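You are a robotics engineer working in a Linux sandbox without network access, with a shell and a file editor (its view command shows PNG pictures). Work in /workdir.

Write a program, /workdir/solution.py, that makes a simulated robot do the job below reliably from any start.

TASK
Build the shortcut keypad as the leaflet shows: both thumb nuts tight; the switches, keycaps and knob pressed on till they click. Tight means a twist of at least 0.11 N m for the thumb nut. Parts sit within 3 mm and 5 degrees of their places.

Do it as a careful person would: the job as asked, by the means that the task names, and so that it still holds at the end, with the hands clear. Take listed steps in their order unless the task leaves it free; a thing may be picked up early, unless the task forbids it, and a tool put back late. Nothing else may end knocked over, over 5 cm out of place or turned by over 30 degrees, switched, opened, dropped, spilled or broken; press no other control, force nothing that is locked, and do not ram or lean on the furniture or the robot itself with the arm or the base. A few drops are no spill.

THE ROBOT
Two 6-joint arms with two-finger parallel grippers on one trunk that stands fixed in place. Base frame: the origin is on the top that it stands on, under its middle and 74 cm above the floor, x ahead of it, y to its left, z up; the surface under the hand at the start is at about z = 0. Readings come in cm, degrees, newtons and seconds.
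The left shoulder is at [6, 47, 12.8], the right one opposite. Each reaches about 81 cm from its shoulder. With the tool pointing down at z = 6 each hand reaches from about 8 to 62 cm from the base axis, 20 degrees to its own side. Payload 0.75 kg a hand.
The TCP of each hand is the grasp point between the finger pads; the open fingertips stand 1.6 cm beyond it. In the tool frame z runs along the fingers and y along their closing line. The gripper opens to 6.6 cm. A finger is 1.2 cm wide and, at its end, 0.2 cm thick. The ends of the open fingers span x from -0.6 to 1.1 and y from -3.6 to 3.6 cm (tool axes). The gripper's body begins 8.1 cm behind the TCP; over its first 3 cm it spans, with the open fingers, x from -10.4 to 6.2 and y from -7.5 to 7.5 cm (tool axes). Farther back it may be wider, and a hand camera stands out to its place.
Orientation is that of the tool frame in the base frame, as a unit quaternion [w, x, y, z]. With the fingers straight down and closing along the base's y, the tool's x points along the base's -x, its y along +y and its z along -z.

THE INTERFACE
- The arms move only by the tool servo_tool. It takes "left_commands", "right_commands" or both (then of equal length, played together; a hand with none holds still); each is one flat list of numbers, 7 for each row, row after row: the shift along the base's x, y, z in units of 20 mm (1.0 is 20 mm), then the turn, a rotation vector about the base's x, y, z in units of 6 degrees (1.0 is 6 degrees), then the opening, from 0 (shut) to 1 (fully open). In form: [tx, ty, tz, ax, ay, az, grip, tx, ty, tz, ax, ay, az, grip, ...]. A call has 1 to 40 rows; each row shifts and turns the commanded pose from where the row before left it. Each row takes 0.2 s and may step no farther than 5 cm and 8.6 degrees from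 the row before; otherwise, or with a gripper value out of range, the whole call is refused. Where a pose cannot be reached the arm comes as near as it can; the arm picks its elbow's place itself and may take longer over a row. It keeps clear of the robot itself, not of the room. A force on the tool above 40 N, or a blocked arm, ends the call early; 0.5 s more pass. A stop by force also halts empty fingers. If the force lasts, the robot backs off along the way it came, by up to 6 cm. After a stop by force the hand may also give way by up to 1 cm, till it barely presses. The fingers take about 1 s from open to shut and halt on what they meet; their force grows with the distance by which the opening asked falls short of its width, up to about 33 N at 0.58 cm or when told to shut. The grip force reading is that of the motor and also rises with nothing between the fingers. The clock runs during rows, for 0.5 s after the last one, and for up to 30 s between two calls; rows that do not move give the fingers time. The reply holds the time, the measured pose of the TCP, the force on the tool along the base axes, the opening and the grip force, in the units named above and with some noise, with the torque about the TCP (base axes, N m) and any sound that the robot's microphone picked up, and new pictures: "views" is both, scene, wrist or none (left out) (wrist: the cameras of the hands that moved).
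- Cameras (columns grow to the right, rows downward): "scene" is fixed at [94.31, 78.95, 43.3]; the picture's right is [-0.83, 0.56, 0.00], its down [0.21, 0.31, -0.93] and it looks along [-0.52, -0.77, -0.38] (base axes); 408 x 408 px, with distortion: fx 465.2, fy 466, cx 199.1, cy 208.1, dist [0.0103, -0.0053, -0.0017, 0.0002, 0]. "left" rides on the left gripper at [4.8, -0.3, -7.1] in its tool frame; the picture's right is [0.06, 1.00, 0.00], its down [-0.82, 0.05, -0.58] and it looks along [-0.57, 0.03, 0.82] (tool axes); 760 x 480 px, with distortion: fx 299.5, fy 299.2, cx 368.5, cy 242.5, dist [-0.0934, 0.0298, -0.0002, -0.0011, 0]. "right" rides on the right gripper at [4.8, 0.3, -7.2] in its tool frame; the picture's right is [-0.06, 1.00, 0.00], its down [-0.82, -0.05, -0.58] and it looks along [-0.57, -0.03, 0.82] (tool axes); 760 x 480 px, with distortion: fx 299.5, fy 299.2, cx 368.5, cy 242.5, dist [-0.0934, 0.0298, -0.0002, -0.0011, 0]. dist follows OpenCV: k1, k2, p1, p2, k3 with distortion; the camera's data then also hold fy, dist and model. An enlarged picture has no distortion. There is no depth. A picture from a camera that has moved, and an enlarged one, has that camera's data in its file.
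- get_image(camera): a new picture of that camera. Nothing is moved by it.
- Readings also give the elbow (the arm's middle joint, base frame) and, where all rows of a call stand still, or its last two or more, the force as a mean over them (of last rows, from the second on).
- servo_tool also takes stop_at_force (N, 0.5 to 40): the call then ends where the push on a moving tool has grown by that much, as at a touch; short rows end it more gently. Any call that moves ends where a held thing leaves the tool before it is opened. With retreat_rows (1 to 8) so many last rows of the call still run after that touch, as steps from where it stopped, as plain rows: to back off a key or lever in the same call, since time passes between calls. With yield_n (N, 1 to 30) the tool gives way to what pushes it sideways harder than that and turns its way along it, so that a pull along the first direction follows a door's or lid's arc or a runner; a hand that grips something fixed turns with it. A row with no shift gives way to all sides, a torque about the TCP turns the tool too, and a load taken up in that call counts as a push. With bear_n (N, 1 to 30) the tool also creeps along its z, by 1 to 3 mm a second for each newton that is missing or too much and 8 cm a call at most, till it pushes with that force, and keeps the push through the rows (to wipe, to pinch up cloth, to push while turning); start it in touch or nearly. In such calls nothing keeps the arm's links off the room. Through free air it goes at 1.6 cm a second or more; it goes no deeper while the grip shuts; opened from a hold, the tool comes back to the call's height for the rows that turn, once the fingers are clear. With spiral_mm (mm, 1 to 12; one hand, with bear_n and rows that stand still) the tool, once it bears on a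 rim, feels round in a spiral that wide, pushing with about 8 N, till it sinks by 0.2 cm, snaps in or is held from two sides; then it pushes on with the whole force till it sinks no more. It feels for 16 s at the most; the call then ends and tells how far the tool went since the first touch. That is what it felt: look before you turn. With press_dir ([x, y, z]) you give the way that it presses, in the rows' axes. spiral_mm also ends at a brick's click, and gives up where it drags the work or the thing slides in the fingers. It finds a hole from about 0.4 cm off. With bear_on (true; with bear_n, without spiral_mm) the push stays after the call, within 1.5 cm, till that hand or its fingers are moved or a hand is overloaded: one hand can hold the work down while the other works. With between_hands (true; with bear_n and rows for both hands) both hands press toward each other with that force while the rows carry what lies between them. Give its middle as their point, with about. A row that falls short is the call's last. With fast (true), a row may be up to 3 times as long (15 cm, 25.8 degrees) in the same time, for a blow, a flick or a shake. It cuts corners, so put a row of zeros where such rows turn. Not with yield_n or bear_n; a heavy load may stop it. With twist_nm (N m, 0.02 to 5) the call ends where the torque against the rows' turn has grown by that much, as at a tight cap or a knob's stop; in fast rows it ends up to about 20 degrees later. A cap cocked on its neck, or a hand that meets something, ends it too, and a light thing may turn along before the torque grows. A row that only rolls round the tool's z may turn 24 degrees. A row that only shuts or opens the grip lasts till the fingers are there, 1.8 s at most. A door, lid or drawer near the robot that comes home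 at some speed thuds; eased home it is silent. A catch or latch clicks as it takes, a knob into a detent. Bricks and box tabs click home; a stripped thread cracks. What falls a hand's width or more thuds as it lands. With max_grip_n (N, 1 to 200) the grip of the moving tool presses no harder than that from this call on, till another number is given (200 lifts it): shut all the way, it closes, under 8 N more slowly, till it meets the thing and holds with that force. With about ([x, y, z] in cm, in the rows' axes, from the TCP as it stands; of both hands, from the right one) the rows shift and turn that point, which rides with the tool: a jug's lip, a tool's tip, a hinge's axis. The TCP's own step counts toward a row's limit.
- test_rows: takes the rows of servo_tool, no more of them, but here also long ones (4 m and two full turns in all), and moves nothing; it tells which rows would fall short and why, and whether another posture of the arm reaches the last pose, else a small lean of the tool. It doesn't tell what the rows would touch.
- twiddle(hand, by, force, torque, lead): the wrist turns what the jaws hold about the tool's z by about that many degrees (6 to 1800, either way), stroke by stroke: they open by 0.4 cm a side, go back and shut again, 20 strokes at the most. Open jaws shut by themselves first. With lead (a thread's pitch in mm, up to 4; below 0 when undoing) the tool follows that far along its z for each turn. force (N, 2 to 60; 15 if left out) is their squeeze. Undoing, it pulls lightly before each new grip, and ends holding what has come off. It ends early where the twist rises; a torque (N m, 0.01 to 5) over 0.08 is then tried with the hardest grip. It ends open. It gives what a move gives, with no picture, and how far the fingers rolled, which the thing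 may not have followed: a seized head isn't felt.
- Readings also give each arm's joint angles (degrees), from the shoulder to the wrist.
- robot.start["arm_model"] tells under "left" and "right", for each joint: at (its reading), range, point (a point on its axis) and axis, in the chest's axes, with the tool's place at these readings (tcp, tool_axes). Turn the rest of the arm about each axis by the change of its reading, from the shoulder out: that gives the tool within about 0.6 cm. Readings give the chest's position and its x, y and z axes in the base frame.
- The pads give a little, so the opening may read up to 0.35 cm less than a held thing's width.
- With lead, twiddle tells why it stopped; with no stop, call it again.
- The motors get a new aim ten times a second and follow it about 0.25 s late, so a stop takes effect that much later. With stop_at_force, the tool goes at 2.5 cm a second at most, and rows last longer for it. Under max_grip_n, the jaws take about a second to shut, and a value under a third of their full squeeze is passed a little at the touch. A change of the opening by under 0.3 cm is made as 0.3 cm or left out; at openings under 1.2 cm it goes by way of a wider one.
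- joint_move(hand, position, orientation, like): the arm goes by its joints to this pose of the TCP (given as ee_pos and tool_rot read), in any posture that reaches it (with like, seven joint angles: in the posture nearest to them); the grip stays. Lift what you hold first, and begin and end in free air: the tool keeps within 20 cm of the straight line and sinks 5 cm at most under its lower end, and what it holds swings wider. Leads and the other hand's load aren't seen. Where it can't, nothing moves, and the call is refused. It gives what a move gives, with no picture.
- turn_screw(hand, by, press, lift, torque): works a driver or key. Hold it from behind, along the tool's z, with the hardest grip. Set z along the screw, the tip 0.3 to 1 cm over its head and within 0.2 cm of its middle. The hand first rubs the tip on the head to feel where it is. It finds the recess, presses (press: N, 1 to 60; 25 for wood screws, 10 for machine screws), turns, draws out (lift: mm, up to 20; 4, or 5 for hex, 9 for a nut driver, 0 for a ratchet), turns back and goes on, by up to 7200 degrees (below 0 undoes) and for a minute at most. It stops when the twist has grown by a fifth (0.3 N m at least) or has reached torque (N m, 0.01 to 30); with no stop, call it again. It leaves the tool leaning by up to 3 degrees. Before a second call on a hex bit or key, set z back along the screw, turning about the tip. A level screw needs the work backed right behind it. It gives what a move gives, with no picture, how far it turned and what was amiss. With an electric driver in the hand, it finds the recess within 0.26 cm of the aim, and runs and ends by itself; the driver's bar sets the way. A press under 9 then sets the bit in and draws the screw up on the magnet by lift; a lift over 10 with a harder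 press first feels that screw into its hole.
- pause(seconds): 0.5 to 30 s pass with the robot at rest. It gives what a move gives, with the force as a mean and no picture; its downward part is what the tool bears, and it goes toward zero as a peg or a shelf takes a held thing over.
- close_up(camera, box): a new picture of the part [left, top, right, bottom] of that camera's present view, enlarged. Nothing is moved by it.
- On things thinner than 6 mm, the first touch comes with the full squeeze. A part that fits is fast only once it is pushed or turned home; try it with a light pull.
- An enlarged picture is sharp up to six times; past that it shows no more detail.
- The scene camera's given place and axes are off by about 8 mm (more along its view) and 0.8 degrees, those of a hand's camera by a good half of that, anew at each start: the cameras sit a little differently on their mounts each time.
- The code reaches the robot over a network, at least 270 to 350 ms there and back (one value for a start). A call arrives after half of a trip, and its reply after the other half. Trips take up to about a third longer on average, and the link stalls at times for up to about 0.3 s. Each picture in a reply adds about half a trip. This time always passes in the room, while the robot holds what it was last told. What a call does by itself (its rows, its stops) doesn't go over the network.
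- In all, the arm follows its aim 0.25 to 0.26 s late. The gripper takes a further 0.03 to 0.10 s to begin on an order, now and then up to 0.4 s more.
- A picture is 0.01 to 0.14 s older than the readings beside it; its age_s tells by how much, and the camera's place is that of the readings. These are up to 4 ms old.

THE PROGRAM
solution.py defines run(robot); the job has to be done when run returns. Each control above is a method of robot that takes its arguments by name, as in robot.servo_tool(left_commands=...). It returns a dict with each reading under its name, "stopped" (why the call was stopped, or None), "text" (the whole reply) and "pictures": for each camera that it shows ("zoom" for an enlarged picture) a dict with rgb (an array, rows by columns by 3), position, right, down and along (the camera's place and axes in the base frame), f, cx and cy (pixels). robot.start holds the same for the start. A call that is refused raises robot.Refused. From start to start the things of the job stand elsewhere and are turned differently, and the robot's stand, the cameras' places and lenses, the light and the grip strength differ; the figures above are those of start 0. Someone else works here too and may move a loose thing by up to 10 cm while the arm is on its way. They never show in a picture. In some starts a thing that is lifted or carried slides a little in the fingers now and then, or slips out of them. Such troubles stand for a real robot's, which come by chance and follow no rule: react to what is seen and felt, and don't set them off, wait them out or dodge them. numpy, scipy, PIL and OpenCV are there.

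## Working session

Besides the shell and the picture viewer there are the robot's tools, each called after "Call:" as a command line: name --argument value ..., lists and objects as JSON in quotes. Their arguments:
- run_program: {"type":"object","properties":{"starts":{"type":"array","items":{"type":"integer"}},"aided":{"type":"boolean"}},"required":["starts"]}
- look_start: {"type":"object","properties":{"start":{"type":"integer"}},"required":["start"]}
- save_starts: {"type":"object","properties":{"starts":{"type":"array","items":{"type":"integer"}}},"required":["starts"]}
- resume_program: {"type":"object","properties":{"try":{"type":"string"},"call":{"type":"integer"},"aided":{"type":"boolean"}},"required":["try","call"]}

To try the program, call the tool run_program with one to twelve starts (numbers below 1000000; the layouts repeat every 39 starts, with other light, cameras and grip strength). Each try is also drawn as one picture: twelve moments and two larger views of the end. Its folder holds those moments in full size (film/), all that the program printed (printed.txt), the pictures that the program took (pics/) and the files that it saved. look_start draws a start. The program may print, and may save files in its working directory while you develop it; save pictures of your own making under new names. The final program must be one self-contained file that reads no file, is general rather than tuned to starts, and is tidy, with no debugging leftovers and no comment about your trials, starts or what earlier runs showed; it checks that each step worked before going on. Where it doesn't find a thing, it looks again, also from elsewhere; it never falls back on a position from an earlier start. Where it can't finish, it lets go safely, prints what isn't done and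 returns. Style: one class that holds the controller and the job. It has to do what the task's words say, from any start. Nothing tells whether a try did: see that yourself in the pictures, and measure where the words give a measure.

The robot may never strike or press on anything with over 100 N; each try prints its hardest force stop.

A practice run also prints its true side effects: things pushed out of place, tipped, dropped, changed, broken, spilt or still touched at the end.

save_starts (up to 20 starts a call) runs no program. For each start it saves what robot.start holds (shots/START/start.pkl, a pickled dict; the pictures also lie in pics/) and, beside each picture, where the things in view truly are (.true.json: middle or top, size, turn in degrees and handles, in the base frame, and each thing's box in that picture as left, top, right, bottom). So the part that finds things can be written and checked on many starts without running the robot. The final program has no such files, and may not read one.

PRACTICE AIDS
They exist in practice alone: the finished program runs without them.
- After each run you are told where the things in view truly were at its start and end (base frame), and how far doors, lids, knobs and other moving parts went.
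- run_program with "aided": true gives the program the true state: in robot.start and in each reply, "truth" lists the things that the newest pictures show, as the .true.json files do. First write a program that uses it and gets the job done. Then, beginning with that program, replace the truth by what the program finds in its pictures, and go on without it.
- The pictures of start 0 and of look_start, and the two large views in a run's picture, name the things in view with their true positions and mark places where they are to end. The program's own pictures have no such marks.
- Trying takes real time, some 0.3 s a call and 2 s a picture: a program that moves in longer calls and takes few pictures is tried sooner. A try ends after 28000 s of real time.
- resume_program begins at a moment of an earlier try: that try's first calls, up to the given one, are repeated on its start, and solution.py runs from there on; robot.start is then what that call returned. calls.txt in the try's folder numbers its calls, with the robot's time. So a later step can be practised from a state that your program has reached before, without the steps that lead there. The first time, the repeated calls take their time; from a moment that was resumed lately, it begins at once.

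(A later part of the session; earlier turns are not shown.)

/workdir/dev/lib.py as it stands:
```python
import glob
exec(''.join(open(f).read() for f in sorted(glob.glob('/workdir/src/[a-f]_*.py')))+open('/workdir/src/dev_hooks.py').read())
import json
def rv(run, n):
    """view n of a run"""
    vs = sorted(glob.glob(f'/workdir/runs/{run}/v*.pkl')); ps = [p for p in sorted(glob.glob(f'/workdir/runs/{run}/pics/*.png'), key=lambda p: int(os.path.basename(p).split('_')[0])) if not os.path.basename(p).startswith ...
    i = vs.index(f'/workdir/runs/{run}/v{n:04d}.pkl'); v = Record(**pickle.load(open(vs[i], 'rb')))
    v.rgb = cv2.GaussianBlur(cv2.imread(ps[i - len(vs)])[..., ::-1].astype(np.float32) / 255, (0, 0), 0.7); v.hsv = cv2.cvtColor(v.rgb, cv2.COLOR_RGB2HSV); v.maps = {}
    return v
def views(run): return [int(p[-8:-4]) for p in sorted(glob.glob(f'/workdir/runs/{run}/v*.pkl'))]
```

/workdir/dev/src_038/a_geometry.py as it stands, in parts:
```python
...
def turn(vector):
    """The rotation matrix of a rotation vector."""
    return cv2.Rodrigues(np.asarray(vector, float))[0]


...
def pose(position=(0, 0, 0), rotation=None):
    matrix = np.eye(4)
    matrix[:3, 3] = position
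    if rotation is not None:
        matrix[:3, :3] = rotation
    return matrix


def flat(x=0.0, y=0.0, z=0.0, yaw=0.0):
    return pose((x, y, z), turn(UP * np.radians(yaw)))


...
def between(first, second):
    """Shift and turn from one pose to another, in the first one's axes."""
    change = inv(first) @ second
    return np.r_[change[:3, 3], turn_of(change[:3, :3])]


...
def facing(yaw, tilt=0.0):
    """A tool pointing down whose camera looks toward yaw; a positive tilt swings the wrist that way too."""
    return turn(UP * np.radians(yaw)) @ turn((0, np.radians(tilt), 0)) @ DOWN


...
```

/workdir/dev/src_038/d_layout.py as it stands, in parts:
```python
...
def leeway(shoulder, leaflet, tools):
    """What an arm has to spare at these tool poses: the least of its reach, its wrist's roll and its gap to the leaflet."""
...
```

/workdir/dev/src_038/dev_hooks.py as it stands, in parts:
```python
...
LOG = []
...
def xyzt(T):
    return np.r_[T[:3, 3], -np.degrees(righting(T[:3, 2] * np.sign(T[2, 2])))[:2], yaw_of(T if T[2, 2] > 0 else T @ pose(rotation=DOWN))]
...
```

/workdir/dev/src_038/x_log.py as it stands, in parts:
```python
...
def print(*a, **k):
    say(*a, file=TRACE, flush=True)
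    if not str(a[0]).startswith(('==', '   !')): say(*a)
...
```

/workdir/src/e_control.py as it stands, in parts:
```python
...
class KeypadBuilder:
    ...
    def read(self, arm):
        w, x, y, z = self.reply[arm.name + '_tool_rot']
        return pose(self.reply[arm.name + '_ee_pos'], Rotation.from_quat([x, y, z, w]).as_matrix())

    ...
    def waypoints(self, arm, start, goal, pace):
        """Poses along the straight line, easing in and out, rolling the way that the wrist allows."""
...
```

Call:
resume_program --try "040_start136" --call 528 --aided true

```text
start 136: the program ran to its end; ended at 2364 s after 753 calls; force stops 0; side effects: none; picture: runs/044_start136/film.png
truly, at the start (base frame, cm): keypad case middle [51.7, -7.3, 1.6], turned 75.0 degrees; brass weight middle [59.8, -35.3, 0.9], turned 77.0 degrees; keypad board middle [54.0, -34.0, 2.0], turned 77.0 degrees; switch plate middle [47.0, -32.3, 1.5], turned 77.0 degrees; thumb nut middle [57.1, 11.9, 1.1], turned 92.0 degrees; thumb nut middle [56.8, 18.4, 1.1], turned 92.0 degrees; key switch middle [51.1, 11.2, 1.2], turned 92.0 degrees; key switch middle [50.9, 16.2, 1.2], turned 92.0 degrees; key switch middle [50.7, 21.2, 1.2], turned 92.0 degrees; key switch middle [50.4, 26.2, 1.2], turned 92.0 degrees; red keycap middle [44.9, 20.9, 1.0], turned 92.0 degrees; yellow keycap middle [45.3, 10.9, 1.0], turned 92.0 degrees; green keycap middle [44.7, 25.9, 1.0], turned 92.0 degrees; blue keycap middle [45.1, 15.9, 1.0], turned 92.0 degrees; volume knob middle [56.5, 25.4, 1.3], turned 92.0 degrees; leaflet middle [21.4, -8.7, 13.3], turned 86.0 degrees
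truly, at the end (base frame, cm): keypad case middle [36.8, -6.8, 1.6], turned 84.0 degrees; keypad board middle [36.8, -6.9, 2.3], turned 84.0 degrees; switch plate middle [36.8, -6.8, 2.0], turned 85.0 degrees; thumb nut middle [35.5, -15.3, 3.0], turned 52.0 degrees; thumb nut middle [37.2, 1.8, 3.0], turned 68.0 degrees; key switch middle [51.1, 11.2, 1.2], turned 92.0 degrees; key switch middle [50.9, 16.2, 1.2], turned 92.0 degrees; key switch middle [50.7, 21.2, 1.2], turned 92.0 degrees; key switch middle [50.4, 26.1, 1.2], turned 92.0 degrees; red keycap middle [44.9, 20.9, 1.0], turned 92.0 degrees; yellow keycap middle [45.3, 10.9, 1.0], turned 92.0 degrees; green keycap middle [44.7, 25.9, 1.0], turned 92.0 degrees; blue keycap middle [45.1, 15.9, 1.0], turned 92.0 degrees; volume knob middle [56.5, 25.4, 1.3], turned 92.0 degrees; leaflet middle [21.4, -8.7, 13.3], turned 86.0 degrees; keypad board tray middle [53.2, -33.8, 0.7], turned 77.0 degrees
Traceback (most recent call last):
  File "solution.py", line 1728, in run
    try: experiment(Spy(robot))
         ~~~~~~~~~~^^^^^^^^^^^^
  File "solution.py", line 1829, in experiment
    try: b.build()
         ~~~~~~~^^
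  File "solution.py", line 1848, in build
    b.shift_case(arm, pinching((x, 0, pinch), 0, 20), np.array([b.case, mid, mid, mid, mid, goal]), 3.5)
    ~~~~~~~~~~~~^^^^^^^^^^^^^^^^^^^^^^^^^^^^^^^^^^^^^^^^^^^^^^^^^^^^^^^^^^^^^^^^^^^^^^^^^^^^^^^^^^^^^^^^
  File "solution.py", line 1762, in g
    try: r = f(b, *a, **k)
             ~^^^^^^^^^^^^
  File "solution.py", line 1239, in shift_case
    self.settle(arm, raised(self.case, height) @ inv(arm.load.at), 0.4, 3, height=0.5)
    ~~~~~~~~~~~^^^^^^^^^^^^^^^^^^^^^^^^^^^^^^^^^^^^^^^^^^^^^^^^^^^^^^^^^^^^^^^^^^^^^^^
  File "solution.py", line 1842, in peek
    return settle(arm, goal, *a, **k)
  File "solution.py", line 1809, in settle1
    try: ok = settle(b, arm, goal, *a, **k)
              ~~~~~~^^^^^^^^^^^^^^^^^^^^^^^
  File "solution.py", line 814, in settle
    self.move(arm, pose(goal[:3, 3], turn(kept) @ goal[:3, :3]), pace=1.5)
    ~~~~~~~~~^^^^^^^^^^^^^^^^^^^^^^^^^^^^^^^^^^^^^^^^^^^^^^^^^^^^^^^^^^^^^
  File "solution.py", line 1803, in move1
    move(b, arm, *goals, **k); e = dsix(goals[-1], b.tool(arm))
    ~~~~^^^^^^^^^^^^^^^^^^^^^
  File "solution.py", line 747, in move
    self.send(arm, aims + aims[-1:] * 2 + [eased])
    ~~~~~~~~~^^^^^^^^^^^^^^^^^^^^^^^^^^^^^^^^^^^^^
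  File "solution.py", line 721, in send
    raise RuntimeError(f"the {arm.name} hand was stopped ({self.reply['stopped']})")
RuntimeError: the left hand was stopped (stopped in row 8 (left hand): the held thing left the tool; the commanded pose is now the measured one)
```

```bash
cd /workdir; grep -c shift_case runs/044_start136/trace.txt; grep "shift_case" runs/044_start136/trace.txt | tail -2; tail -12 runs/044_start136/trace.txt | sed 's/from \[[^]]*\] //; s/-0\.00/0/g; s/ 0\.00/ 0/g; s/  */ /g' | cut -c1-190; cat > dev/t91.py <<'E'
import re,sys,pickle,numpy as np
np.set_printoptions(precision=2,suppress=True,linewidth=200)
num=lambda s:[float(x) for x in s.split()]
run=sys.argv[1]
L=open(f'/workdir/runs/{run}/trace.txt').read().split('\n'); LOG=pickle.load(open(f'/workdir/runs/{run}/log.pkl','rb'))
R={}
for i,l in enumerate(L):
    m=re.search(r'shift_case (\w+) \[([^\]]*)\] \(.*\) ([\d.]+)',l)
    if not m: continue
    g=num(m[2]); j=i+1
    while j<len(L) and 'release' not in L[j]: j+=1
    if j>=len(L): continue
    mv=re.search(r'mv . \[([^\]]*)\] err \[([^\]]*)\] F \[([^\]]*)\]',L[j-1])
    t=np.array(num(mv[1]))+np.array(num(mv[2]))
    k=next(k for k in range(j,j+6) if 'fit case' in L[k]); c=num(re.search(r'\[([^\]]*)\]',L[k])[1])
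    yaw=t[5]-g[5]; a=np.radians(yaw); d=np.array(c[:2])-t[:2]
    n=int(L[j].split()[0]); e=[x for x in LOG[n-5:n] if x and x[0]=='get_image'][-1][2]['truth']; e=e['things'] if isinstance(e,dict) else e
    tc=[x for x in e if x['name']=='keypad case'][0]
    R.setdefault((g[0],g[2]),[]).append((-np.sin(a)*d[0]+np.cos(a)*d[1],(c[5]-yaw+180)%360-180,tc['tilt'],tc['foot_top_z'][0]))
for k,v in R.items(): print(k); print(np.array(v).T)
E
python3 dev/t91.py 044_start136
```

```text
44
1255 2315.8  shift_case left [0.86 0.00 2.69 0.00 20.00 0.00] (6, 4, 4) 3.50
1273 2348.9  shift_case left [0.86 0.00 2.94 0.00 20.00 0.00] (6, 4, 4) 3.50
1273 2348.9 . level [37.39 -6.28 0 0 0 84.99] twist [1.01 -2.26 1.10] lift 0.36
1273 2348.9 shift_case left [0.86 0 2.94 0 20.00 0] (6, 4, 4) 3.50
1274 2351.5 > mv l [37.46 -5.43 10.94 -19.92 1.75 84.99] err [-0.01 -0.11 0.60 -0.77 -0.59 0.42] F [4.2, -4.1, 1.3] sp 1.1
1275 2351.5 . fit case+plate+jaws [37.42 -6.31 -0.02 0.01 0.01 85.02] share 1.00 n 233 true [37.0, -7.0, 1.6] 84.0 0 d [0.42 0.69]
1275 2351.5 . level [37.42 -6.31 0 0 0 85.02] twist [1.01 -2.27 1.10] lift 0.38
1276 2354.4 > mv l [37.50 -5.45 6.94 -19.92 1.74 85.02] err [0.06 -0.01 -0.09 -0.17 0.11 0.34] F [1.8, -2.5, -1.1] sp 2.0
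1277 2354.4 . fit case+plate+jaws [37.34 -6.27 0.03 -0.08 -0.07 85.04] share 1.00 n 267 true [37.0, -7.0, 1.6] 84.0 0 d [0.34 0.73]
1277 2354.4 . level [37.33 -6.26 0 0 0 85.04] twist [1.00 -2.17 1.10] lift 0.36
1278 2357.2 > st l [37.40 -5.41 5.14 -19.93 1.73 85.04] True (0.8 -0.5 0.3 -0.0) F [-5.9, 8.0, -2.6] sp 2.5
1279 2359.4 > st l [37.40 -5.41 2.94 -19.93 1.73 85.04] True (0.6 -1.0 1.0 0.0) F [2.2, -1.9, -0.2] sp 2.9
1280 2361.0 clasp case 5.32 F [5.6, -6.8, 1.3]
 ! 1281 servo_tool 2363.9 stopped in row 8 (left hand): the held thing left the tool; the commanded pose is now the measured one {'stopped in row 8 (left hand)': 'the held thing left the too
(0.86, 2.69)
[[-0.12 -0.12 -0.12 -0.13 -0.12 -0.14 -0.12 -0.2  -0.12 -0.1  -0.13 -0.11 -0.14 -0.13 -0.17]
 [ 0.14  0.05  0.21 -0.11 -0.17  0.41 -0.04  0.54  0.24 -0.06 -0.13  0.25  0.38  1.09 -0.06]
 [ 0.    0.    0.    0.    1.    0.    0.    0.    0.    0.    1.    0.    0.    0.    0.  ]
 [ 3.1   3.3   3.8   3.3   2.6   2.9   3.3   3.1   3.2   3.5   3.1   3.1   3.    3.    2.7 ]]
(0.86, 2.94)
[[-0.1  -0.1  -0.14 -0.16 -0.13 -0.12 -0.1  -0.14 -0.1  -0.13 -0.13 -0.14 -0.2  -0.14]
 [ 0.04  0.28 -0.06 -0.25 -0.24  0.22  0.8   0.18 -0.26  0.24  0.55  0.6   0.17  0.33]
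 [ 0.    0.    1.    0.    0.    0.    0.    1.    0.    0.    0.    0.    0.    0.  ]
 [ 3.7   3.3   3.4   3.4   3.4   3.4   3.2   3.1   3.1   3.    3.    3.2   3.9   3.5 ]]
(3.06, 2.09)
[[-0.03 -0.1  -0.15 -0.11 -0.16 -0.13 -0.17 -0.11 -0.17 -0.1  -0.08 -0.1  -0.15 -0.12]
 [-0.81 -0.38 -0.34  0.16  0.3  -0.22 -0.07  0.41 -0.13 -0.04 -0.24 -0.19  0.02  0.47]
 [ 1.    0.    0.    1.    0.    0.    0.    0.    0.    0.    1.    0.    0.    0.  ]
 [ 2.8   3.2   3.3   3.1   3.    3.2   3.3   3.4   3.2   3.4   2.9   3.4   3.1   3.1 ]]
```

```bash
cd /workdir; grep -n " sp -\| sp 0\.\| sp 1\.[0-4]" runs/040_start130/trace.txt | sed 's/-0\.00/0/g; s/ 0\.00/ 0/g; s/  */ /g' | cut -c1-170 | head -24; echo; n=$(grep -n "press_on blue" runs/040_start135/trace.txt | tail -1 | cut -d: -f1); sed -n "$n,\$p" runs/040_start135/trace.txt | awk '/lower_on/{f=1} f{print} /press_on knob/{exit}' | grep -v "level \[" | sed 's/from \[[^]]*\] //; s/-0\.00/0/g; s/ 0\.00/ 0/g; s/\.00\b//g; s/\b0\./\./g; s/  */ /g' | cut -c1-170
```

```text
617: 405 830.8 > mv l [38.63 -3.28 10.09 -19.33 5.15 75.07] err [-0.19 0.17 -0.18 0.44 0.26 -0.15] F [-10.3, 11.4, -3.5] sp 1.4

 672 1308.1 lower_on left [1.80 0 0 0 0 0]
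 674 1312.8 > st l [36.63 6.13 5.47 .45 -.13 91.33] True (1.0 -.0 .4 .1) (.0 -.4 .0 .2) F [1.1, -3.0, -.1] sp 6.6
 ! 675 servo_tool 1314.9 None {'heard': 'snap'}
 675 1314.9 > mv l [36.63 6.13 4.62 .45 -.13 91.33] err [.04 -.08 .24 -.35 -.49 .26] F [1.3, -1.5, 11.3] sp 6.8 load z 3.10
 676 1316.1 release left 2.50
 678 1320.0 > mv l [36.73 6.04 7.41 .17 -.71 91.43] err [-.02 -.02 -.24 0 0 -.08] F [.9, -.7, -2.4] sp 6.2
 679 1322.1 > mv l [36.71 6.02 8.67 .17 -.71 91.35] err [.05 -.02 -.05 -.08 -.08 .08] F [4.7, -5.2, 1.1] sp 5.8
 680 1322.1 . fit case+plate+jaws [36.76 3.81 .04 -.12 .03 91.72] share .97 n 101 
 681 1322.1 . fit blue [36.73 5.62 3.10 -.43 .02 92.05] share .97 n 273 
 681 1322.1 is_seated left blue [1.80 0 0 0 0 0] 2.98 -> True
== state 681 before knob 13 t 1322.1
 681 1322.1 bring_case 3
 681 1322.1 press_on knob 5.08
```

```bash
cd /workdir; grep -h -B1 "is_seated left \(red\|yellow\|green\|blue\).*True" runs/040_start*/trace.txt | grep "fit" | sed 's/.*\[[^ ]* [^ ]* \([^ ]*\) .*from.*/\1/' | sort | tr '\n' ' '; echo; ls runs/040_start130/film; python3 - <<'E'
import cv2,glob,numpy as np
fs=sorted(glob.glob('/workdir/runs/040_start130/film/*.png'))
ims=[cv2.imread(f) for f in fs]; print([i.shape for i in ims][:2],len(ims))
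E
grep "^== state" runs/040_start130/trace.txt | cut -c1-60 | tr '\n' ';'
```

```text
2.50 2.85 2.91 2.92 2.92 2.92 2.95 2.95 2.96 2.96 2.96 2.96 2.96 2.97 2.97 2.97 2.97 2.97 2.98 2.98 2.98 2.98 2.98 2.98 2.98 2.98 2.98 2.98 2.98 2.99 2.99 2.99 2.99 2.99 3.00 3.01 3.10 
00_0s.png
01_47s.png
02_91s.png
03_152s.png
04_219s.png
05_346s.png
06_480s.png
07_692s.png
08_810s.png
09_1001s.png
10_1169s.png
11_1435s.png
[(400, 640, 3), (400, 640, 3)] 12
== state 15 before weight 0 t 50.9;== state 44 before board 1 t 121.8;== state 71 before plate 2 t 180.3;== state 99 before nut 3 t 240.9;== state 257 before nut 4 t 540.4;== state 403 before switch 5 t 814.4;== state 466 before switch 6 t 955.6;== state 491 before switch 7 t 1000.8;== state 522 before switch 8 t 1058.7;== state 557 before red 9 t 1125.8;== state 594 before yellow 10 t 1195.9;== state 624 before green 11 t 1250.9;== state 658 before blue 12 t 1315.7;== state 685 before knob 13 t 1368.6;== state 718 end t 1434.5;
```

View /workdir/runs/040_start130/film.png

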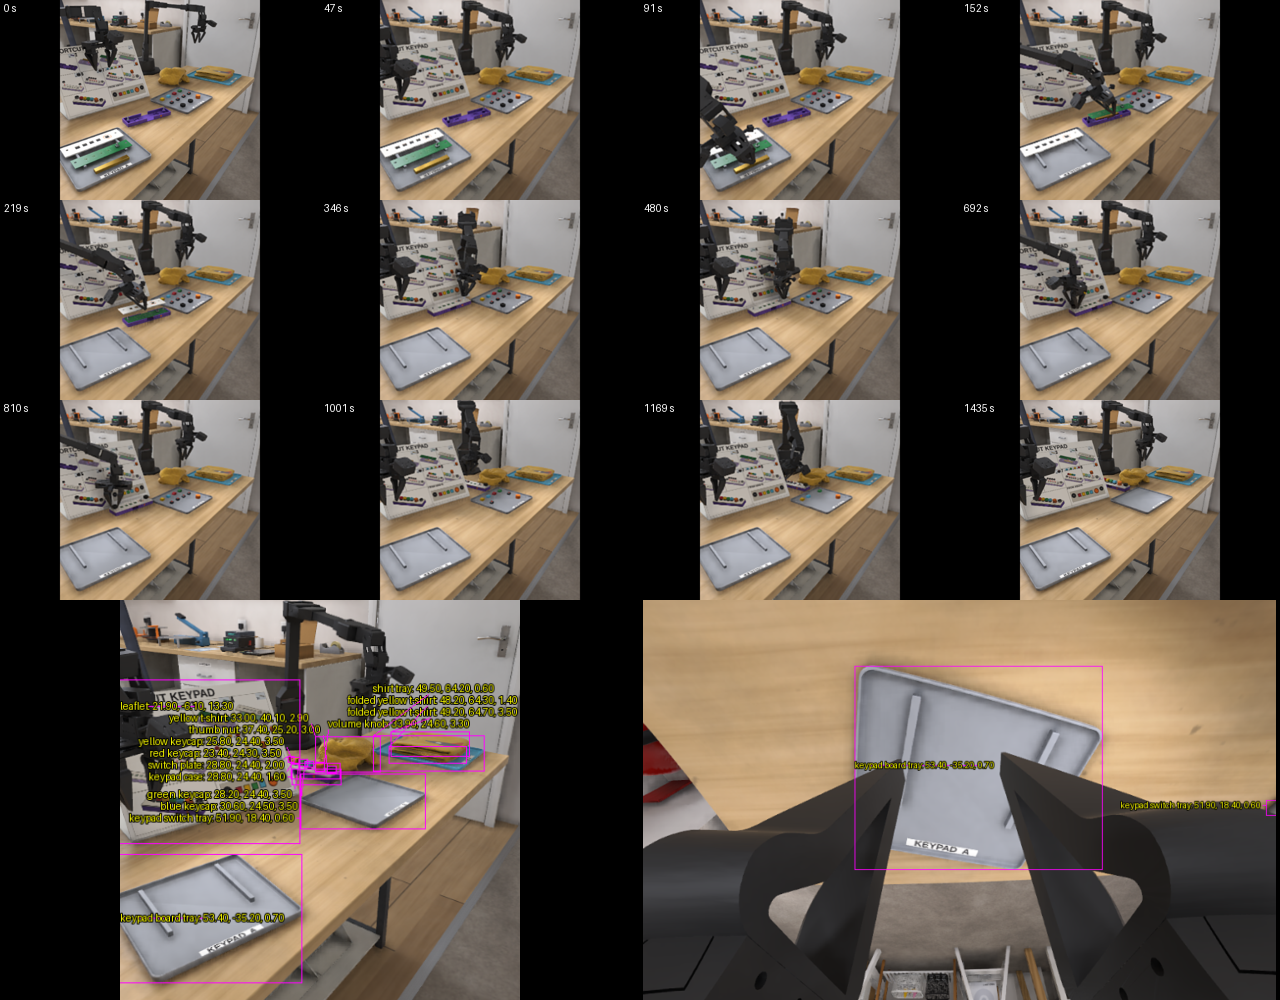

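```bash
cd /workdir; python3 - <<'E'
import cv2,glob,numpy as np
fs=sorted(glob.glob('/workdir/runs/040_start130/film/*.png'))
ims=[cv2.imread(f,0).astype(np.float32) for f in fs]
for (x0,y0,x1,y1) in ((225,95,275,135),(130,190,200,250),(235,140,290,200)):
    t=ims[1][y0:y1,x0:x1]; o=[]
    for f,i in zip(fs,ims):
        r=cv2.matchTemplate(i[y0-8:y1+8,x0-8:x1+8],t,cv2.TM_CCOEFF_NORMED); _,m,_,p=cv2.minMaxLoc(r); o.append(f"{f.split('_')[-1][:-4]}:{p[0]-8},{p[1]-8}({m:.1f})")
    print(*o)
E
awk '$1+0>=403' runs/040_start130/trace.txt | grep "> mv l" | awk -F'F \\[' '{split($2,a,/[],]/); if (a[1]^2+a[2]^2>170) print}' | sed 's/-0\.00/0/g; s/ 0\.00/ 0/g; s/  */ /g' | cut -c1-170 | head
```

```text
0s:0,0(0.7) 47s:0,0(1.0) 91s:0,0(1.0) 152s:1,0(0.3) 219s:1,0(0.6) 346s:0,0(1.0) 480s:-1,0(0.7) 692s:0,0(0.8) 810s:0,0(0.7) 1001s:0,0(1.0) 1169s:0,0(1.0) 1435s:-1,1(1.0)
0s:0,0(0.9) 47s:0,0(1.0) 91s:1,0(0.2) 152s:0,0(0.9) 219s:0,0(1.0) 346s:0,0(1.0) 480s:0,0(1.0) 692s:0,0(0.9) 810s:0,0(0.9) 1001s:0,0(0.9) 1169s:0,0(0.9) 1435s:-3,2(0.9)
0s:0,0(1.0) 47s:0,0(1.0) 91s:0,0(1.0) 152s:0,1(0.3) 219s:0,-1(0.3) 346s:0,0(0.4) 480s:0,0(0.3) 692s:0,0(0.6) 810s:0,0(0.4) 1001s:0,0(1.0) 1169s:0,0(1.0) 1435s:-1,2(1.0)
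 405 830.8 > mv l [38.63 -3.28 10.09 -19.33 5.15 75.07] err [-0.19 0.17 -0.18 0.44 0.26 -0.15] F [-10.3, 11.4, -3.5] sp 1.4
 505 1029.5 > mv l [50.35 11.31 7.02 -11.96 0.97 85.38] err [-0.03 0.14 -0.99 0.40 0.53 0.18] F [12.2, -8.6, 0.7] sp 2.9 load z 4.02
```

```bash
cd /workdir; cat runs/040_start130/printed.txt | head; awk '$1+0>=605 || /Setback/' runs/040_start130/trace.txt | grep "> mv l\|Setback\|press\|study\|!" | sed 's/-0\.00/0/g; s/ 0\.00/ 0/g; s/\.00\b//g; s/\b0\./\./g; s/  */ /g' | cut -c1-130 | head -90
```

```text
The keypad is built.
mounted 14 cpu 73
 608 1224.1 > mv l [44.59 11.65 6.92 -11.96 1.03 85.07] err [-.07 .05 -.65 .40 .54 -.08] F [-1.7, .7, -3.3] sp 7.6 load z 4.36
 610 1229.8 > mv l [26.39 24.31 8.03 -.35 14.26 .13] err [.08 -.10 .43 -.86 -.77 -.02] F [-1.7, 1.2, -1.3] sp 3.2 load z 6.42
 612 1232.7 > mv l [26.45 24.25 6.42 -.36 14.25 .12] err [.18 -.03 .09 -.17 -.16 .08] F [.0, -.1, -1.1] sp 3.1 load z 4.49
 616 1239.6 > mv l [26.41 24.26 4.87 -.31 14.24 -.07] err [-.04 .01 .27 -.40 -.21 .08] F [-1.8, 1.4, 11.3] sp 3.0 load z 3.12
 617 1241.6 > mv l [26.41 24.26 4.70 -.31 14.24 -.07] err [0 -.04 .43 -.40 -.21 .08] F [-8.1, 8.6, 11.9] sp 3.0 load z 3.11
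 618 1243.7 > mv l [26.40 24.28 4.40 -.31 14.24 -.07] err [-.01 -.03 .59 -.45 -.33 -.26] F [-1.5, 2.4, 21.6] sp 3.1 load z 2.97
 621 1248.8 > mv l [26.48 24.27 7.52 -.80 13.69 -.39] err [.07 -.05 .06 -.10 -.11 .13] F [.8, -1.6, .4] sp 3.2
 622 1250.9 > mv l [26.55 24.22 9.08 -.93 13.57 -.27] err [-.05 .05 .06 -.13 -.23 -.09] F [-1.3, -.2, -1.1] sp 3.3
 624 1250.9 press_on green -.60
 625 1257.9 > mv l [51.74 15.84 16.39 -20 0 90] err [-.16 -.10 -.11 .06 .17 -.06] F [6.4, -3.2, 3.7] sp 2.9
 627 1266.6 > mv l [45.66 25.66 7.30 0 0 -93.45] err [-.18 -.07 -.33 .25 .39 .13] F [-6.0, 2.1, -2.8] sp 12.0
 630 1270.1 > mv l [45.82 25.72 4.20 0 0 -95.18] err [.03 -.02 .32 -.03 -.16 0] F [2.7, -.6, .8] sp 12.8
 633 1273.6 > mv l [45.84 25.69 2.25 0 0 -95.34] err [.05 .01 -.02 .13 -.01 .16] F [.9, -.9, 3.6] sp 13.2
 635 1277.7 > mv l [45.84 25.69 6.75 0 0 -95.34] err [.09 -.10 -.27 .15 .16 .32] F [-1.5, .7, -1.9] sp 12.0 load z 4.68
 637 1283.4 > mv l [27.84 24.28 7.82 .04 -.29 -179.63] err [.11 -.05 .59 -.65 -.68 -.24] F [.0, -.1, .3] sp 2.6 load z 6.59
 639 1286.4 > mv l [27.84 24.01 6.22 .06 -.29 -179.92] err [-.09 .05 -.02 .01 .07 .14] F [-2.0, 2.4, -2.2] sp 2.2 load z 4.38
 642 1291.2 > mv l [27.79 24 4.67 .05 -.28 179.97] err [.05 -.07 .25 -.11 -.05 .14] F [1.6, -.1, 15.0] sp 2.1 load z 3.10
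 643 1293.2 > mv l [27.79 24 4.50 .05 -.28 179.97] err [.06 -.09 .41 -.10 -.16 .14] F [.0, -.2, 19.1] sp 2.1 load z 3.09
 644 1295.3 > mv l [27.74 24.06 4.20 .05 -.28 179.97] err [.11 -.14 .70 -.56 -.51 .03] F [-2.4, -.6, 25.4] sp 2.2 load z 3.08
 647 1300.3 > mv l [27.87 23.95 7.44 -.63 -.79 179.90] err [.05 -.10 .03 -.11 .11 -.11] F [3.2, -2.0, .4] sp 2.2
 649 1300.3 press_with_tips left green [28.17 23.91 3.16 -.67 -.37 .22] [-.33 0 1.85 0 0 180]
 652 1307.6 > mv l [27.84 23.91 5.45 0 0 -179.96] err [.04 -.01 .45 -.16 -.33 .42] F [-3.0, 1.8, 21.0] sp 2.1
 653 1309.7 > mv l [27.82 23.92 5.20 0 0 -179.96] err [.03 0 .58 -.28 -.33 .19] F [-3.7, 3.1, 21.0] sp 2.1
 654 1312.0 > mv l [27.84 23.91 7.75 0 0 -179.96] err [.08 .06 0 -.18 .01 -.04] F [.2, .0, -.4] sp 2.1
 656 1315.7 > mv l [27.92 23.95 9.25 -.05 -.10 -179.78] err [0 -.05 -.11 .12 -.11 0] F [-1.3, 2.2, -2.0] sp 2.2
 658 1315.7 press_on blue 1.80
 660 1328.5 > mv l [51.73 15.85 16.39 -20 0 90] err [.02 .06 -.48 .41 .59 .12] F [-.5, .6, -.6] sp 2.9
 662 1333.0 > mv l [44.98 16.39 7.30 0 0 85.68] err [.03 .03 -.14 -.05 .40 .03] F [.6, .1, -.5] sp 7.7
 665 1336.5 > mv l [45.07 16.33 4.35 0 0 84.83] err [-.07 -.06 .10 -.25 -.12 -.32] F [-2.1, 1.7, -.3] sp 8.3
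 668 1339.9 > mv l [45.05 16.35 2.32 0 0 84.50] err [.01 .04 .14 -.18 -.37 -.16] F [1.6, -1.9, 3.0] sp 8.8
 671 1346.1 > mv l [45.05 16.35 6.82 0 0 84.50] err [-.08 .19 -.59 .33 .26 -.01] F [.8, .5, -1.5] sp 7.7 load z 4.36
 673 1351.8 > mv l [30.94 23.97 7.87 -.49 -.27 .11] err [.17 -.07 .45 -.46 -.37 .14] F [1.8, -2.6, .1] sp 4.3 load z 6.45
 675 1354.7 > mv l [30.94 24.14 6.27 -.49 -.28 .20] err [-.05 .07 .10 -.15 -.21 .27] F [-1.2, 1.9, -2.0] sp 4.1 load z 4.50
 678 1359.5 > mv l [30.92 24.13 4.72 -.49 -.29 -.03] err [.03 -.04 .24 -.05 .09 -.42] F [-1.2, -.2, 11.7] sp 3.8 load z 3.09
 679 1361.6 > mv l [30.92 24.13 4.55 -.49 -.29 -.03] err [.03 -.03 .31 -.05 .09 -.42] F [1.0, -.2, 15.5] sp 3.8 load z 2.99
 682 1366.5 > mv l [30.93 24.05 7.40 -.66 -.20 -.56] err [.09 -.09 .07 -.23 -.23 -.11] F [-3.2, .8, -2.1] sp 4.3
 683 1368.6 > mv l [31.02 23.96 8.97 -.89 -.43 -.67] err [0 -.04 -.01 -.34 -.11 .01] F [-1.4, .0, -2.1] sp 4.7
 685 1368.6 press_on knob 5.08
 686 1375.6 > mv l [51.82 15.77 16.39 -20 0 90] err [.05 -.01 -.12 .42 .33 -.05] F [2.2, -2.4, 1.9] sp 2.8
 689 1386.3 > mv l [56.77 23.88 7.38 5.26 -10.79 -154] err [-.06 -.08 .04 -.04 .45 -.19] F [-6.6, 3.6, -2.0] sp 4.2
 692 1390.1 > mv l [56.86 23.80 4.30 5.26 -10.79 -154] err [.15 .05 -.05 .10 .11 .04] F [4.8, -2.0, .7] sp 4.8
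 695 1393.6 > mv l [56.89 23.77 2.31 5.26 -10.79 -154] err [-.08 -.02 -.01 .22 .14 .04] F [2.3, -1.1, 3.3] sp 5.1
 697 1397.7 > mv l [56.89 23.77 6.81 5.26 -10.79 -154] err [-.02 -.02 -.69 .40 .89 -.05] F [5.6, -3.2, -.5] sp 4.2 load z 4.29
 699 1405.4 > mv l [34.67 24.14 7.82 -.17 11.85 -.09] err [-.01 .08 .35 -.23 -.37 .03] F [2.2, -1.1, -.2] sp 9.1 load z 6.34
 702 1408.9 > mv l [34.67 24.44 6.32 -.20 11.88 .18] err [.01 .02 -.04 .02 -.09 -.07] F [.9, -.7, -.8] sp 9.2 load z 4.46
 707 1416.4 > mv l [34.65 24.43 4.83 -.15 11.90 -.02] err [.10 0 -.04 .02 -.33 .01] F [.4, -1.8, 4.4] sp 8.9 load z 2.96
 710 1419.7 > mv l [34.67 24.40 4.13 -.10 11.93 -.23] err [.05 0 .27 .09 -.20 .10] F [2.6, .6, 12.4] sp 8.8 load z 2.57
 711 1421.8 > mv l [34.63 24.40 3.83 -.10 11.93 -.23] err [.09 .02 .48 -.14 -.20 .12] F [1.1, .2, 18.0] sp 8.7 load z 2.48
 714 1427.0 > mv l [34.71 24.39 6.83 -.25 11.72 -.23] err [.14 -.15 .09 -.01 -.24 -.11] F [.0, .0, -.5] sp 9.2
 715 1429.0 > mv l [34.85 24.24 8.42 -.24 11.48 -.35] err [-.01 .06 .01 -.02 0 -.11] F [3.1, -2.2, .2] sp 9.5
 718 1434.5 > mv l [42.33 36 16.60 0 0 0] err [.09 -.15 .15 -.20 -.27 .12] F [1.3, -.4, -.8] sp 14.5
```

```bash
cd /workdir/dev; cat > t92.py <<'E'
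from lib import *
import re,sys
num=lambda s:np.array([float(x) for x in s.split()])
def frm(v): return pose(v[:3], turn(np.radians(np.r_[v[3],v[4],0])) @ facing(v[5]))
b=KeypadBuilder.__new__(KeypadBuilder)
arms={'l':Record(shoulder=np.array([6,47,12.8])),'r':Record(shoulder=np.array([6,-47,12.8]))}
cases=[]
for f in sorted(sum([glob.glob(f'/workdir/runs/{r}_start*/trace.txt') for r in sys.argv[1:]],[])):
    T=open(f).read(); m=re.search(r'find_leaflet -> \[([^\]]*)\]',T)
    if not m: continue
    v=num(m[1]); leaf=flat(*v[:3],v[5]); last={}; bad=[]
    for m in re.finditer(r'(\d+) +[\d.]+ +> (mv|st) (.) \[([^\]]*)\]',T):
        g=frm(num(m[4])); a=arms[m[3]]; s=last.get(m[3]); last[m[3]]=g
        if s is None or (norm((g-s)[:3,3])<5 and norm(between(s,g)[3:])<.3) or m[2]=='st': continue
        W=np.array(b.waypoints(a,s,g,1.5)); sp=leeway(a.shoulder,leaf,W); ends=leeway(a.shoulder,leaf,np.array([s,g])).min()
        cases.append((leaf,m[3],s,g))
        if sp.min()<min(0.3,ends-.3): bad.append(f"{m[1]}{m[3]}:{sp.min():.1f}({xyzt(s)[5]:.0f}>{xyzt(g)[5]:.0f})")
    if bad: print(f.split('/')[-2],*bad[:8])
pickle.dump(cases,open('travels.pkl','wb')); print(len(cases))
E
python3 t92.py 033 036 037 040; sed -n 1,84p ../src/a_geometry.py | grep -n "def \|^[A-Z]"
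```

```text
037_start52 696l:-0.8(180>90)
040_start130 660l:-1.1(-180>90)
4424
3:Lengths are in cm. A pose is a 4 x 4 matrix. A part's frame lies in the middle of its underside, with z up and,
16:UP = np.array([0, 0, 1.0])
17:DOWN = np.diag([-1.0, 1, -1])
18:FINGERTIP, PAD_MIDDLE, ROLL_AXIS = 1.6, 0.33, 0.08
23:def turn(vector):
28:def turn_of(rotation):
32:def pose(position=(0, 0, 0), rotation=None):
40:def flat(x=0.0, y=0.0, z=0.0, yaw=0.0):
44:def yaw_of(frame):
48:def lean_of(frame):
52:def raised(frame, height):
56:def carry(frame, points):
60:def between(first, second):
66:def stepped(frame, change):
70:def wrap(angle, period=360):
74:def righting(axis):
80:def facing(yaw, tilt=0.0):
```

```bash
cd /workdir; n=$(grep -n "press_on knob" runs/040_start131/trace.txt | head -1 | cut -d: -f1); sed -n "$n,\$p" runs/040_start131/trace.txt | awk '/lower_on/{f=1} f{print} /Setback/{c++; if (c==3) exit}' | grep -v "level \[\|@\|choose_grasp" | sed 's/from \[[^]]*\] //; s/-0\.00/0/g; s/ 0\.00/ 0/g; s/\.00\b//g; s/\b0\./\./g; s/  */ /g' | cut -c1-150 | head -75
```

```text
 739 1444.5 lower_on left [5.08 0 0 0 0 0]
 740 1447.7 > st l [33.48 30.48 5.64 .54 -.32 177.85] True (-.3 -.2 -.9 .3) F [1.9, -.2, -.9] sp 5.1
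 741 1449.7 > mv l [33.48 30.48 4.84 .54 -.32 177.85] err [.05 -.02 .35 .06 -.25 .17] F [-2.6, -.5, 15.0] sp 5.1 load z 3.36
 742 1451.7 > mv l [33.48 30.48 6.24 .54 -.32 177.85] err [.05 -.09 .04 .17 -.38 .40] F [.0, .4, -.8] sp 5.1 load z 4.45
 743 1451.7 . held knob True share .73 n 117 moved [-.03 0 0 .01 0 0] at [33.89 30.39 4.44 .18 -.37 -1.77] 
 744 1451.7 . fit case+plate+jaws [28.80 30.66 .02 -.01 .02 -2.04] share 1 n 151 
 744 1451.7 is_centred left [5.08 0 0 0 0 0] 3.53 -> False
 745 1454.9 > st l [33.53 30.48 5.64 .53 -.33 177.99] True (-.0 -.5 .4 .3) F [.3, -.3, -.7] sp 5.1
 746 1456.9 > mv l [33.53 30.48 4.84 .53 -.33 177.99] err [.05 -.07 .30 .18 -.39 .27] F [.2, .8, 15.1] sp 5.1 load z 3.31
 747 1458.9 > mv l [33.53 30.48 6.24 .53 -.33 177.99] err [-.01 -.05 -.02 .08 -.15 -.30] F [1.9, -.7, .5] sp 5.1 load z 4.38
 748 1458.9 . held knob True share .68 n 108 moved [-.02 0 0 .01 .01 0] at [33.86 30.43 4.38 .09 -.14 -2.34] 
 749 1458.9 . fit case+plate+jaws [28.80 30.66 -.01 -.01 -.01 -2.16] share 1 n 151 
 749 1458.9 is_centred left [5.08 0 0 0 0 0] 3.53 -> False
 752 1466.2 > st l [33.66 30.53 5.64 .52 -.34 177.87] True (-.5 .1 -.2 -.3) (-.2 .5 -.3 .0) (-.4 -.2 -.5 -.1) F [1.0, -1.8, .3] sp 5.0
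 753 1468.2 > mv l [33.66 30.53 4.84 .52 -.34 177.87] err [.06 .03 .30 -.13 -.33 -.08] F [-.6, -.5, 14.6] sp 5.0 load z 3.30
 754 1470.3 > mv l [33.66 30.53 6.24 .52 -.34 177.87] err [.08 .01 .08 -.01 -.22 -.19] F [1.0, -1.2, -1.0] sp 5.0 load z 4.48
 755 1470.3 . held knob True share .61 n 97 moved [-.03 0 -.01 .01 .02 0] at [34.05 30.53 4.47 0 -.20 -2.35] 
 756 1470.3 . fit case+plate+jaws [28.85 30.70 0 -.02 -.04 -2.24] share 1 n 148 
 756 1470.3 is_centred left [5.08 0 0 0 0 0] 3.53 -> False
 759 1477.5 > st l [33.50 30.45 5.65 .51 -.36 177.79] True (-.3 -.7 .3 -.2) (-1.1 -.0 -.6 .0) (.1 .2 -.0 .0) F [-2.6, 2.5, -2.2] sp 5.1
 760 1479.5 > mv l [33.50 30.45 4.85 .51 -.36 177.79] err [.13 0 .25 -.11 -.40 0] F [1.0, 2.8, 13.1] sp 5.1 load z 3.25
 761 1479.5 . held knob True share .65 n 102 moved [-.01 0 -.01 .01 .02 0] at [33.85 30.43 3.12 -.08 .17 -2.24] 
 762 1479.5 . fit case+plate+jaws [28.81 30.70 -.01 -.02 .02 -2.07] share 1 n 147 
 762 1479.5 is_centred left [5.08 0 0 0 0 0] 3.28 -> True
 763 1482.7 > mv l [33.54 30.47 4.27 .49 -.92 177.96] err [.29 -.01 .55 -.44 -.86 -.19] F [.6, 3.4, 19.5] sp 5.2 load z 2.86
 764 1484.7 > mv l [33.34 30.47 3.97 .49 -.92 177.96] err [.42 .01 .63 -.33 -.98 .04] F [2.5, 1.6, 21.4] sp 5.2 load z 2.64
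 765 1485.9 release left 2.50
 767 1489.5 > mv l [33.79 30.43 7.13 .04 -2.02 178.12] err [-.06 .02 .01 -.01 -.23 -.12] F [-1.4, .6, -1.3] sp 5.2
 768 1489.5 . fit knob [34.15 30.45 2.62 0 .01 -2.03] share .61 n 17 
 769 1489.5 . fit knob [34.22 30.45 2.98 .03 -.05 -2.03] share .50 n 83 
Setback with the knob: the knob is not where it was expected.
 769 1489.5 recover
 770 1492.8 > mv l [33.73 30.45 10 .03 -2.25 178] err [-.11 .06 0 -.01 -.23 0] F [-1.9, 1.6, -2.3] sp 5.2
 770 1492.8 bring_case 3
 770 1492.8 press_on knob 5.08
 770 1492.8 find_part left knob
 772 1504.1 > mv l [34.02 28.31 16.39 -20 0 90] err [.09 -.02 .14 -.17 -.36 -.22] F [.3, -.7, .6] sp 11.2
 773 1504.1 . fit knob [33.67 30.81 .20 0 0 86.01] share 0 n 0 
 773 1504.1 . fit knob [32.24 45.22 .21 0 0 86.01] share .36 n 10 
 773 1504.1 spot_part view knob [34.02 30.46 .20] 22 -> None
 773 1504.1 . fit knob [33.89 30.48 2.32 .01 -.02 86.01] share 1 n 26 
 773 1504.1 . fit knob [32.34 43.70 2.35 -.01 0 86.01] share .32 n 9 
 773 1504.1 spot_part view knob [34.02 30.46 2.30] 15 -> [33.89 30.48 2.30 0 0 86.01]
 775 1516.3 > mv l [33.56 30.50 8.25 0 0 176.01] err [.14 .16 -.28 .13 .20 -.03] F [-1.9, 1.7, -2.4] sp 4.3
 776 1516.3 . fit case+plate+jaws [28.77 30.62 .02 -.02 .01 -2.31] share 1 n 170 
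 776 1516.3 . fit knob [33.69 30.45 2.36 .01 -.02 86.01] share .96 n 27 
 776 1516.3 spot_part view knob [33.89 30.48 2.30] 2.50 -> [33.67 30.45 2.30 0 0 86.01]
 777 1516.3 . fit knob [33.76 30.43 2.51 .02 -.33 86.01] share .98 n 162 
 777 1516.3 study left knob [33.89 30.48 2.30 0 0 86.01] [0 0 0] -> (knob,[33.76 30.43 2.51 0 0 86.01])
 777 1516.3 pick left knob [33.76 30.43 2.51 0 0 176.01] [.33 0 1.95 0 0 0]
 778 1520.4 > mv l [33.43 30.46 9.46 0 0 176.01] err [.02 .06 -.21 .03 .18 -.03] F [.6, -2.0, -2.4] sp 4.4
 779 1520.4 . fit case+plate+jaws [28.78 30.62 .01 -.01 -.01 -2.41] share 1 n 160 
 779 1520.4 . fit knob [34.13 30.47 2.54 -.01 0 176.01] share .61 n 17 
 780 1520.4 . fit knob [34.15 30.43 2.73 .14 -.04 176.01] share .47 n 77 
Setback with the knob: the knob is not where it was expected.
 780 1520.4 recover
 781 1523.6 > mv l [33.45 30.52 10 .04 .19 175.98] err [.11 .08 -.07 -.12 -.11 .46] F [3.9, -3.4, .5] sp 4.3
 781 1523.6 bring_case 3
 781 1523.6 press_on knob 5.08
 781 1523.6 find_part left knob
 783 1535.1 > mv l [33.76 28.29 16.39 -20 0 90] err [-.08 .04 .14 -.13 -.03 -.11] F [1.3, -.3, -.4] sp 11.0
 784 1535.1 . fit knob [33.76 30.78 .20 0 0 86.01] share 0 n 0 
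 784 1535.1 . fit knob [32.44 45.21 .21 0 0 86.01] share .43 n 12 
 784 1535.1 . fit knob [29.74 51.84 .22 0 0 86.01] share .33 n 10 
 784 1535.1 spot_part view knob [33.76 30.43 .20] 22 -> None
 784 1535.1 . fit knob [33.87 30.49 2.30 .04 .01 86.01] share 1 n 26 
 784 1535.1 . fit knob [32.52 43.75 2.30 0 0 86.01] share .32 n 9 
 784 1535.1 spot_part view knob [33.76 30.43 2.30] 15 -> [33.87 30.49 2.30 0 0 86.01]
 786 1547.2 > mv l [33.54 30.51 8.25 0 0 176.01] err [.03 -.19 .07 .02 -.27 -.04] F [-2.2, .1, -1.1] sp 4.3
 787 1547.2 . fit case+plate+jaws [28.78 30.64 .01 -.01 -.05 -2.35] share 1 n 169 
 787 1547.2 . fit knob [33.70 30.47 2.37 0 -.01 86.01] share .96 n 27 
 787 1547.2 spot_part view knob [33.87 30.49 2.30] 2.50 -> [33.68 30.47 2.30 0 0 86.01]
 788 1547.2 . fit knob [33.77 30.45 2.54 .12 -.32 86.01] share .98 n 162 
 788 1547.2 study left knob [33.87 30.49 2.30 0 0 86.01] [0 0 0] -> (knob,[33.77 30.45 2.54 0 0 86.01])
 788 1547.2 pick left knob [33.77 30.45 2.54 0 0 176.01] [.33 0 1.95 0 0 0]
```

```bash
cd /workdir; n=$(grep -n "press_on green" runs/040_start138/trace.txt | head -1 | cut -d: -f1); sed -n "$n,\$p" runs/040_start138/trace.txt | awk '{print} /Setback/{c++; if (c==3) exit}' | grep "green\|Setback\|!" | grep -v "level \[\|@\|choose_grasp" | sed 's/from \[[^]]*\] //; s/-0\.00/0/g; s/ 0\.00/ 0/g; s/\.00\b//g; s/\b0\./\./g; s/  */ /g' | cut -c1-130 | head -50; grep -h "Setback" runs/040_start138/trace.txt | sort | uniq -c
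```

```text
 617 1199.1 press_on green -.60
 617 1199.1 find_part left green
 619 1205.5 . fit green [42.34 26.52 .44 -.01 .01 86.48] share .94 n 28 
 619 1205.5 . fit green [41.75 16.56 .48 .01 .01 85.96] share 1 n 33 
 619 1205.5 spot_part view green [48.43 18.71 .45] 22 -> [42.34 26.51 .45 0 0 86.48]
 619 1205.5 pick left green [42.34 26.51 .45 0 0 86.48] [-.33 0 1.85 0 0 180]
 621 1214.3 . fit green [42.24 26.64 .57 .21 .04 86.16] share .90 n 52 
 622 1214.3 . fit green [42.25 26.64 .60 .80 .55 86.05] share .73 n 273 
 624 1217.9 . fit green [42.27 26.60 .59 .16 .09 86.14] share .94 n 54 
 625 1217.9 . fit green [42.26 26.59 .59 .39 .72 85.95] share .80 n 256 
 627 1222.9 clasp green 1.75 F [2.2, -1.1, 8.5]
 629 1225.3 . held green True share .67 n 216 moved [-.02 -.02 .02 .19 -.24 .20] at [42.40 26.38 5.37 .08 -.30 85.99] 
 631 1230.9 . held green True share .96 n 64 moved [.01 .01 0 0 -.01 .04] at [31.73 .31 5.69 .39 .46 88.69] 
 633 1233.8 . held green True share .93 n 63 moved [0 0 0 .01 -.01 .02] at [31.93 .07 4.62 -.18 -.14 88.54] 
 643 1252.3 . fit green [31.84 .12 3.05 -.12 -.06 88.46] share .64 n 55 
 644 1252.3 . fit green [31.85 .12 3.05 -.36 -.04 88.49] share .48 n 211 
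Setback with the green keycap: the green keycap is not where it was expected.
 645 1255.8 press_on green -.60
 645 1255.8 find_part left green
 647 1263.9 . fit green [31.52 .82 .20 0 0 86.11] share 0 n 0 
 647 1263.9 . fit green [31.52 .82 .20 0 0 146.11] share 0 n 0 
 647 1263.9 . fit green [22.63 3.36 .19 -.01 .02 87.26] share .56 n 13 
 647 1263.9 . fit green [22.65 3.47 .20 0 .02 151.01] share .45 n 15 
 647 1263.9 . fit green [22.48 .73 .19 -.01 -.01 87.06] share 1 n 5 
 647 1263.9 . fit green [22.29 .78 .21 0 0 145.62] share .50 n 2 
 647 1263.9 . fit green [41.60 16.34 .22 .01 .01 87.13] share .92 n 24 
 647 1263.9 . fit green [41.53 16.27 .19 .01 0 146.38] share .31 n 12 
 647 1263.9 spot_part view green [31.87 .12 .20] 22 -> None
 647 1263.9 . fit green [31.62 .26 2.29 .03 -.02 90.48] share .83 n 29 
 647 1263.9 . fit green [31.86 .47 2.29 .01 0 147.36] share .36 n 15 
 647 1263.9 . fit green [23.10 2.53 2.30 0 0 118.12] share .50 n 12 
 647 1263.9 . fit green [23.35 2.66 2.29 .02 .04 176.94] share .55 n 17 
 647 1263.9 . fit green [23.49 -.02 2.29 0 .01 114.87] share .33 n 4 
 647 1263.9 . fit green [23.25 .22 2.33 -.01 -.01 179.09] share 1 n 5 
 647 1263.9 spot_part view green [31.87 .12 2.30] 15 -> [31.62 .26 2.30 0 0 90.48]
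 649 1269.5 . fit green [31.92 .60 2.23 -.01 -.05 88.66] share .92 n 33 
 649 1269.5 . fit green [31.97 .57 2.28 .01 .01 160.11] share .33 n 22 
 649 1269.5 spot_part view green [31.62 .26 2.30] 2.50 -> [31.92 .57 2.30 0 0 88.66]
 650 1269.5 . fit green [31.94 .61 2.16 -.09 -1.48 88.54] share .85 n 162 
 650 1269.5 . fit green [31.94 .62 2.16 .06 -1.49 88.55] share .85 n 159 
 650 1269.5 . fit green [31.94 .61 2.17 -.19 -1.50 178.54] share .85 n 160 
 650 1269.5 study left green [31.62 .26 2.30 0 0 90.48] [0 0 0] -> (green,[31.94 .61 2.16 0 0 88.54])
 650 1269.5 pick left green [31.94 .61 2.16 0 0 88.54] [.33 0 1.85 0 0 0]
 652 1274.8 . fit green [31.92 .64 2.18 -.03 -.04 89.05] share .78 n 33 
 653 1274.8 . fit green [31.91 .58 2.07 -.23 -.81 88.65] share .90 n 196 
 655 1278.4 . fit green [31.90 .64 2.26 -.02 -.10 88.63] share .96 n 40 
 656 1278.4 . fit green [31.89 .58 2.35 .04 -.66 88.31] share .85 n 161 
 658 1283.7 clasp green 1.73 F [1.9, -1.3, 6.9]
 660 1286.2 . held green True share .30 n 75 moved [.05 .03 0 -.10 .02 -.10] at [31.81 .48 6.79 .88 -.10 88.12] 
 662 1289.0 . held green True share .53 n 41 moved [-.01 -.01 0 .01 0 -.03] at [31.88 .20 5.98 .24 .09 88.43] 
     10 Setback with the green keycap: the green keycap is not where it was expected.
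      1 Setback with the green keycap: the green keycap sits askew in the fingers.
```

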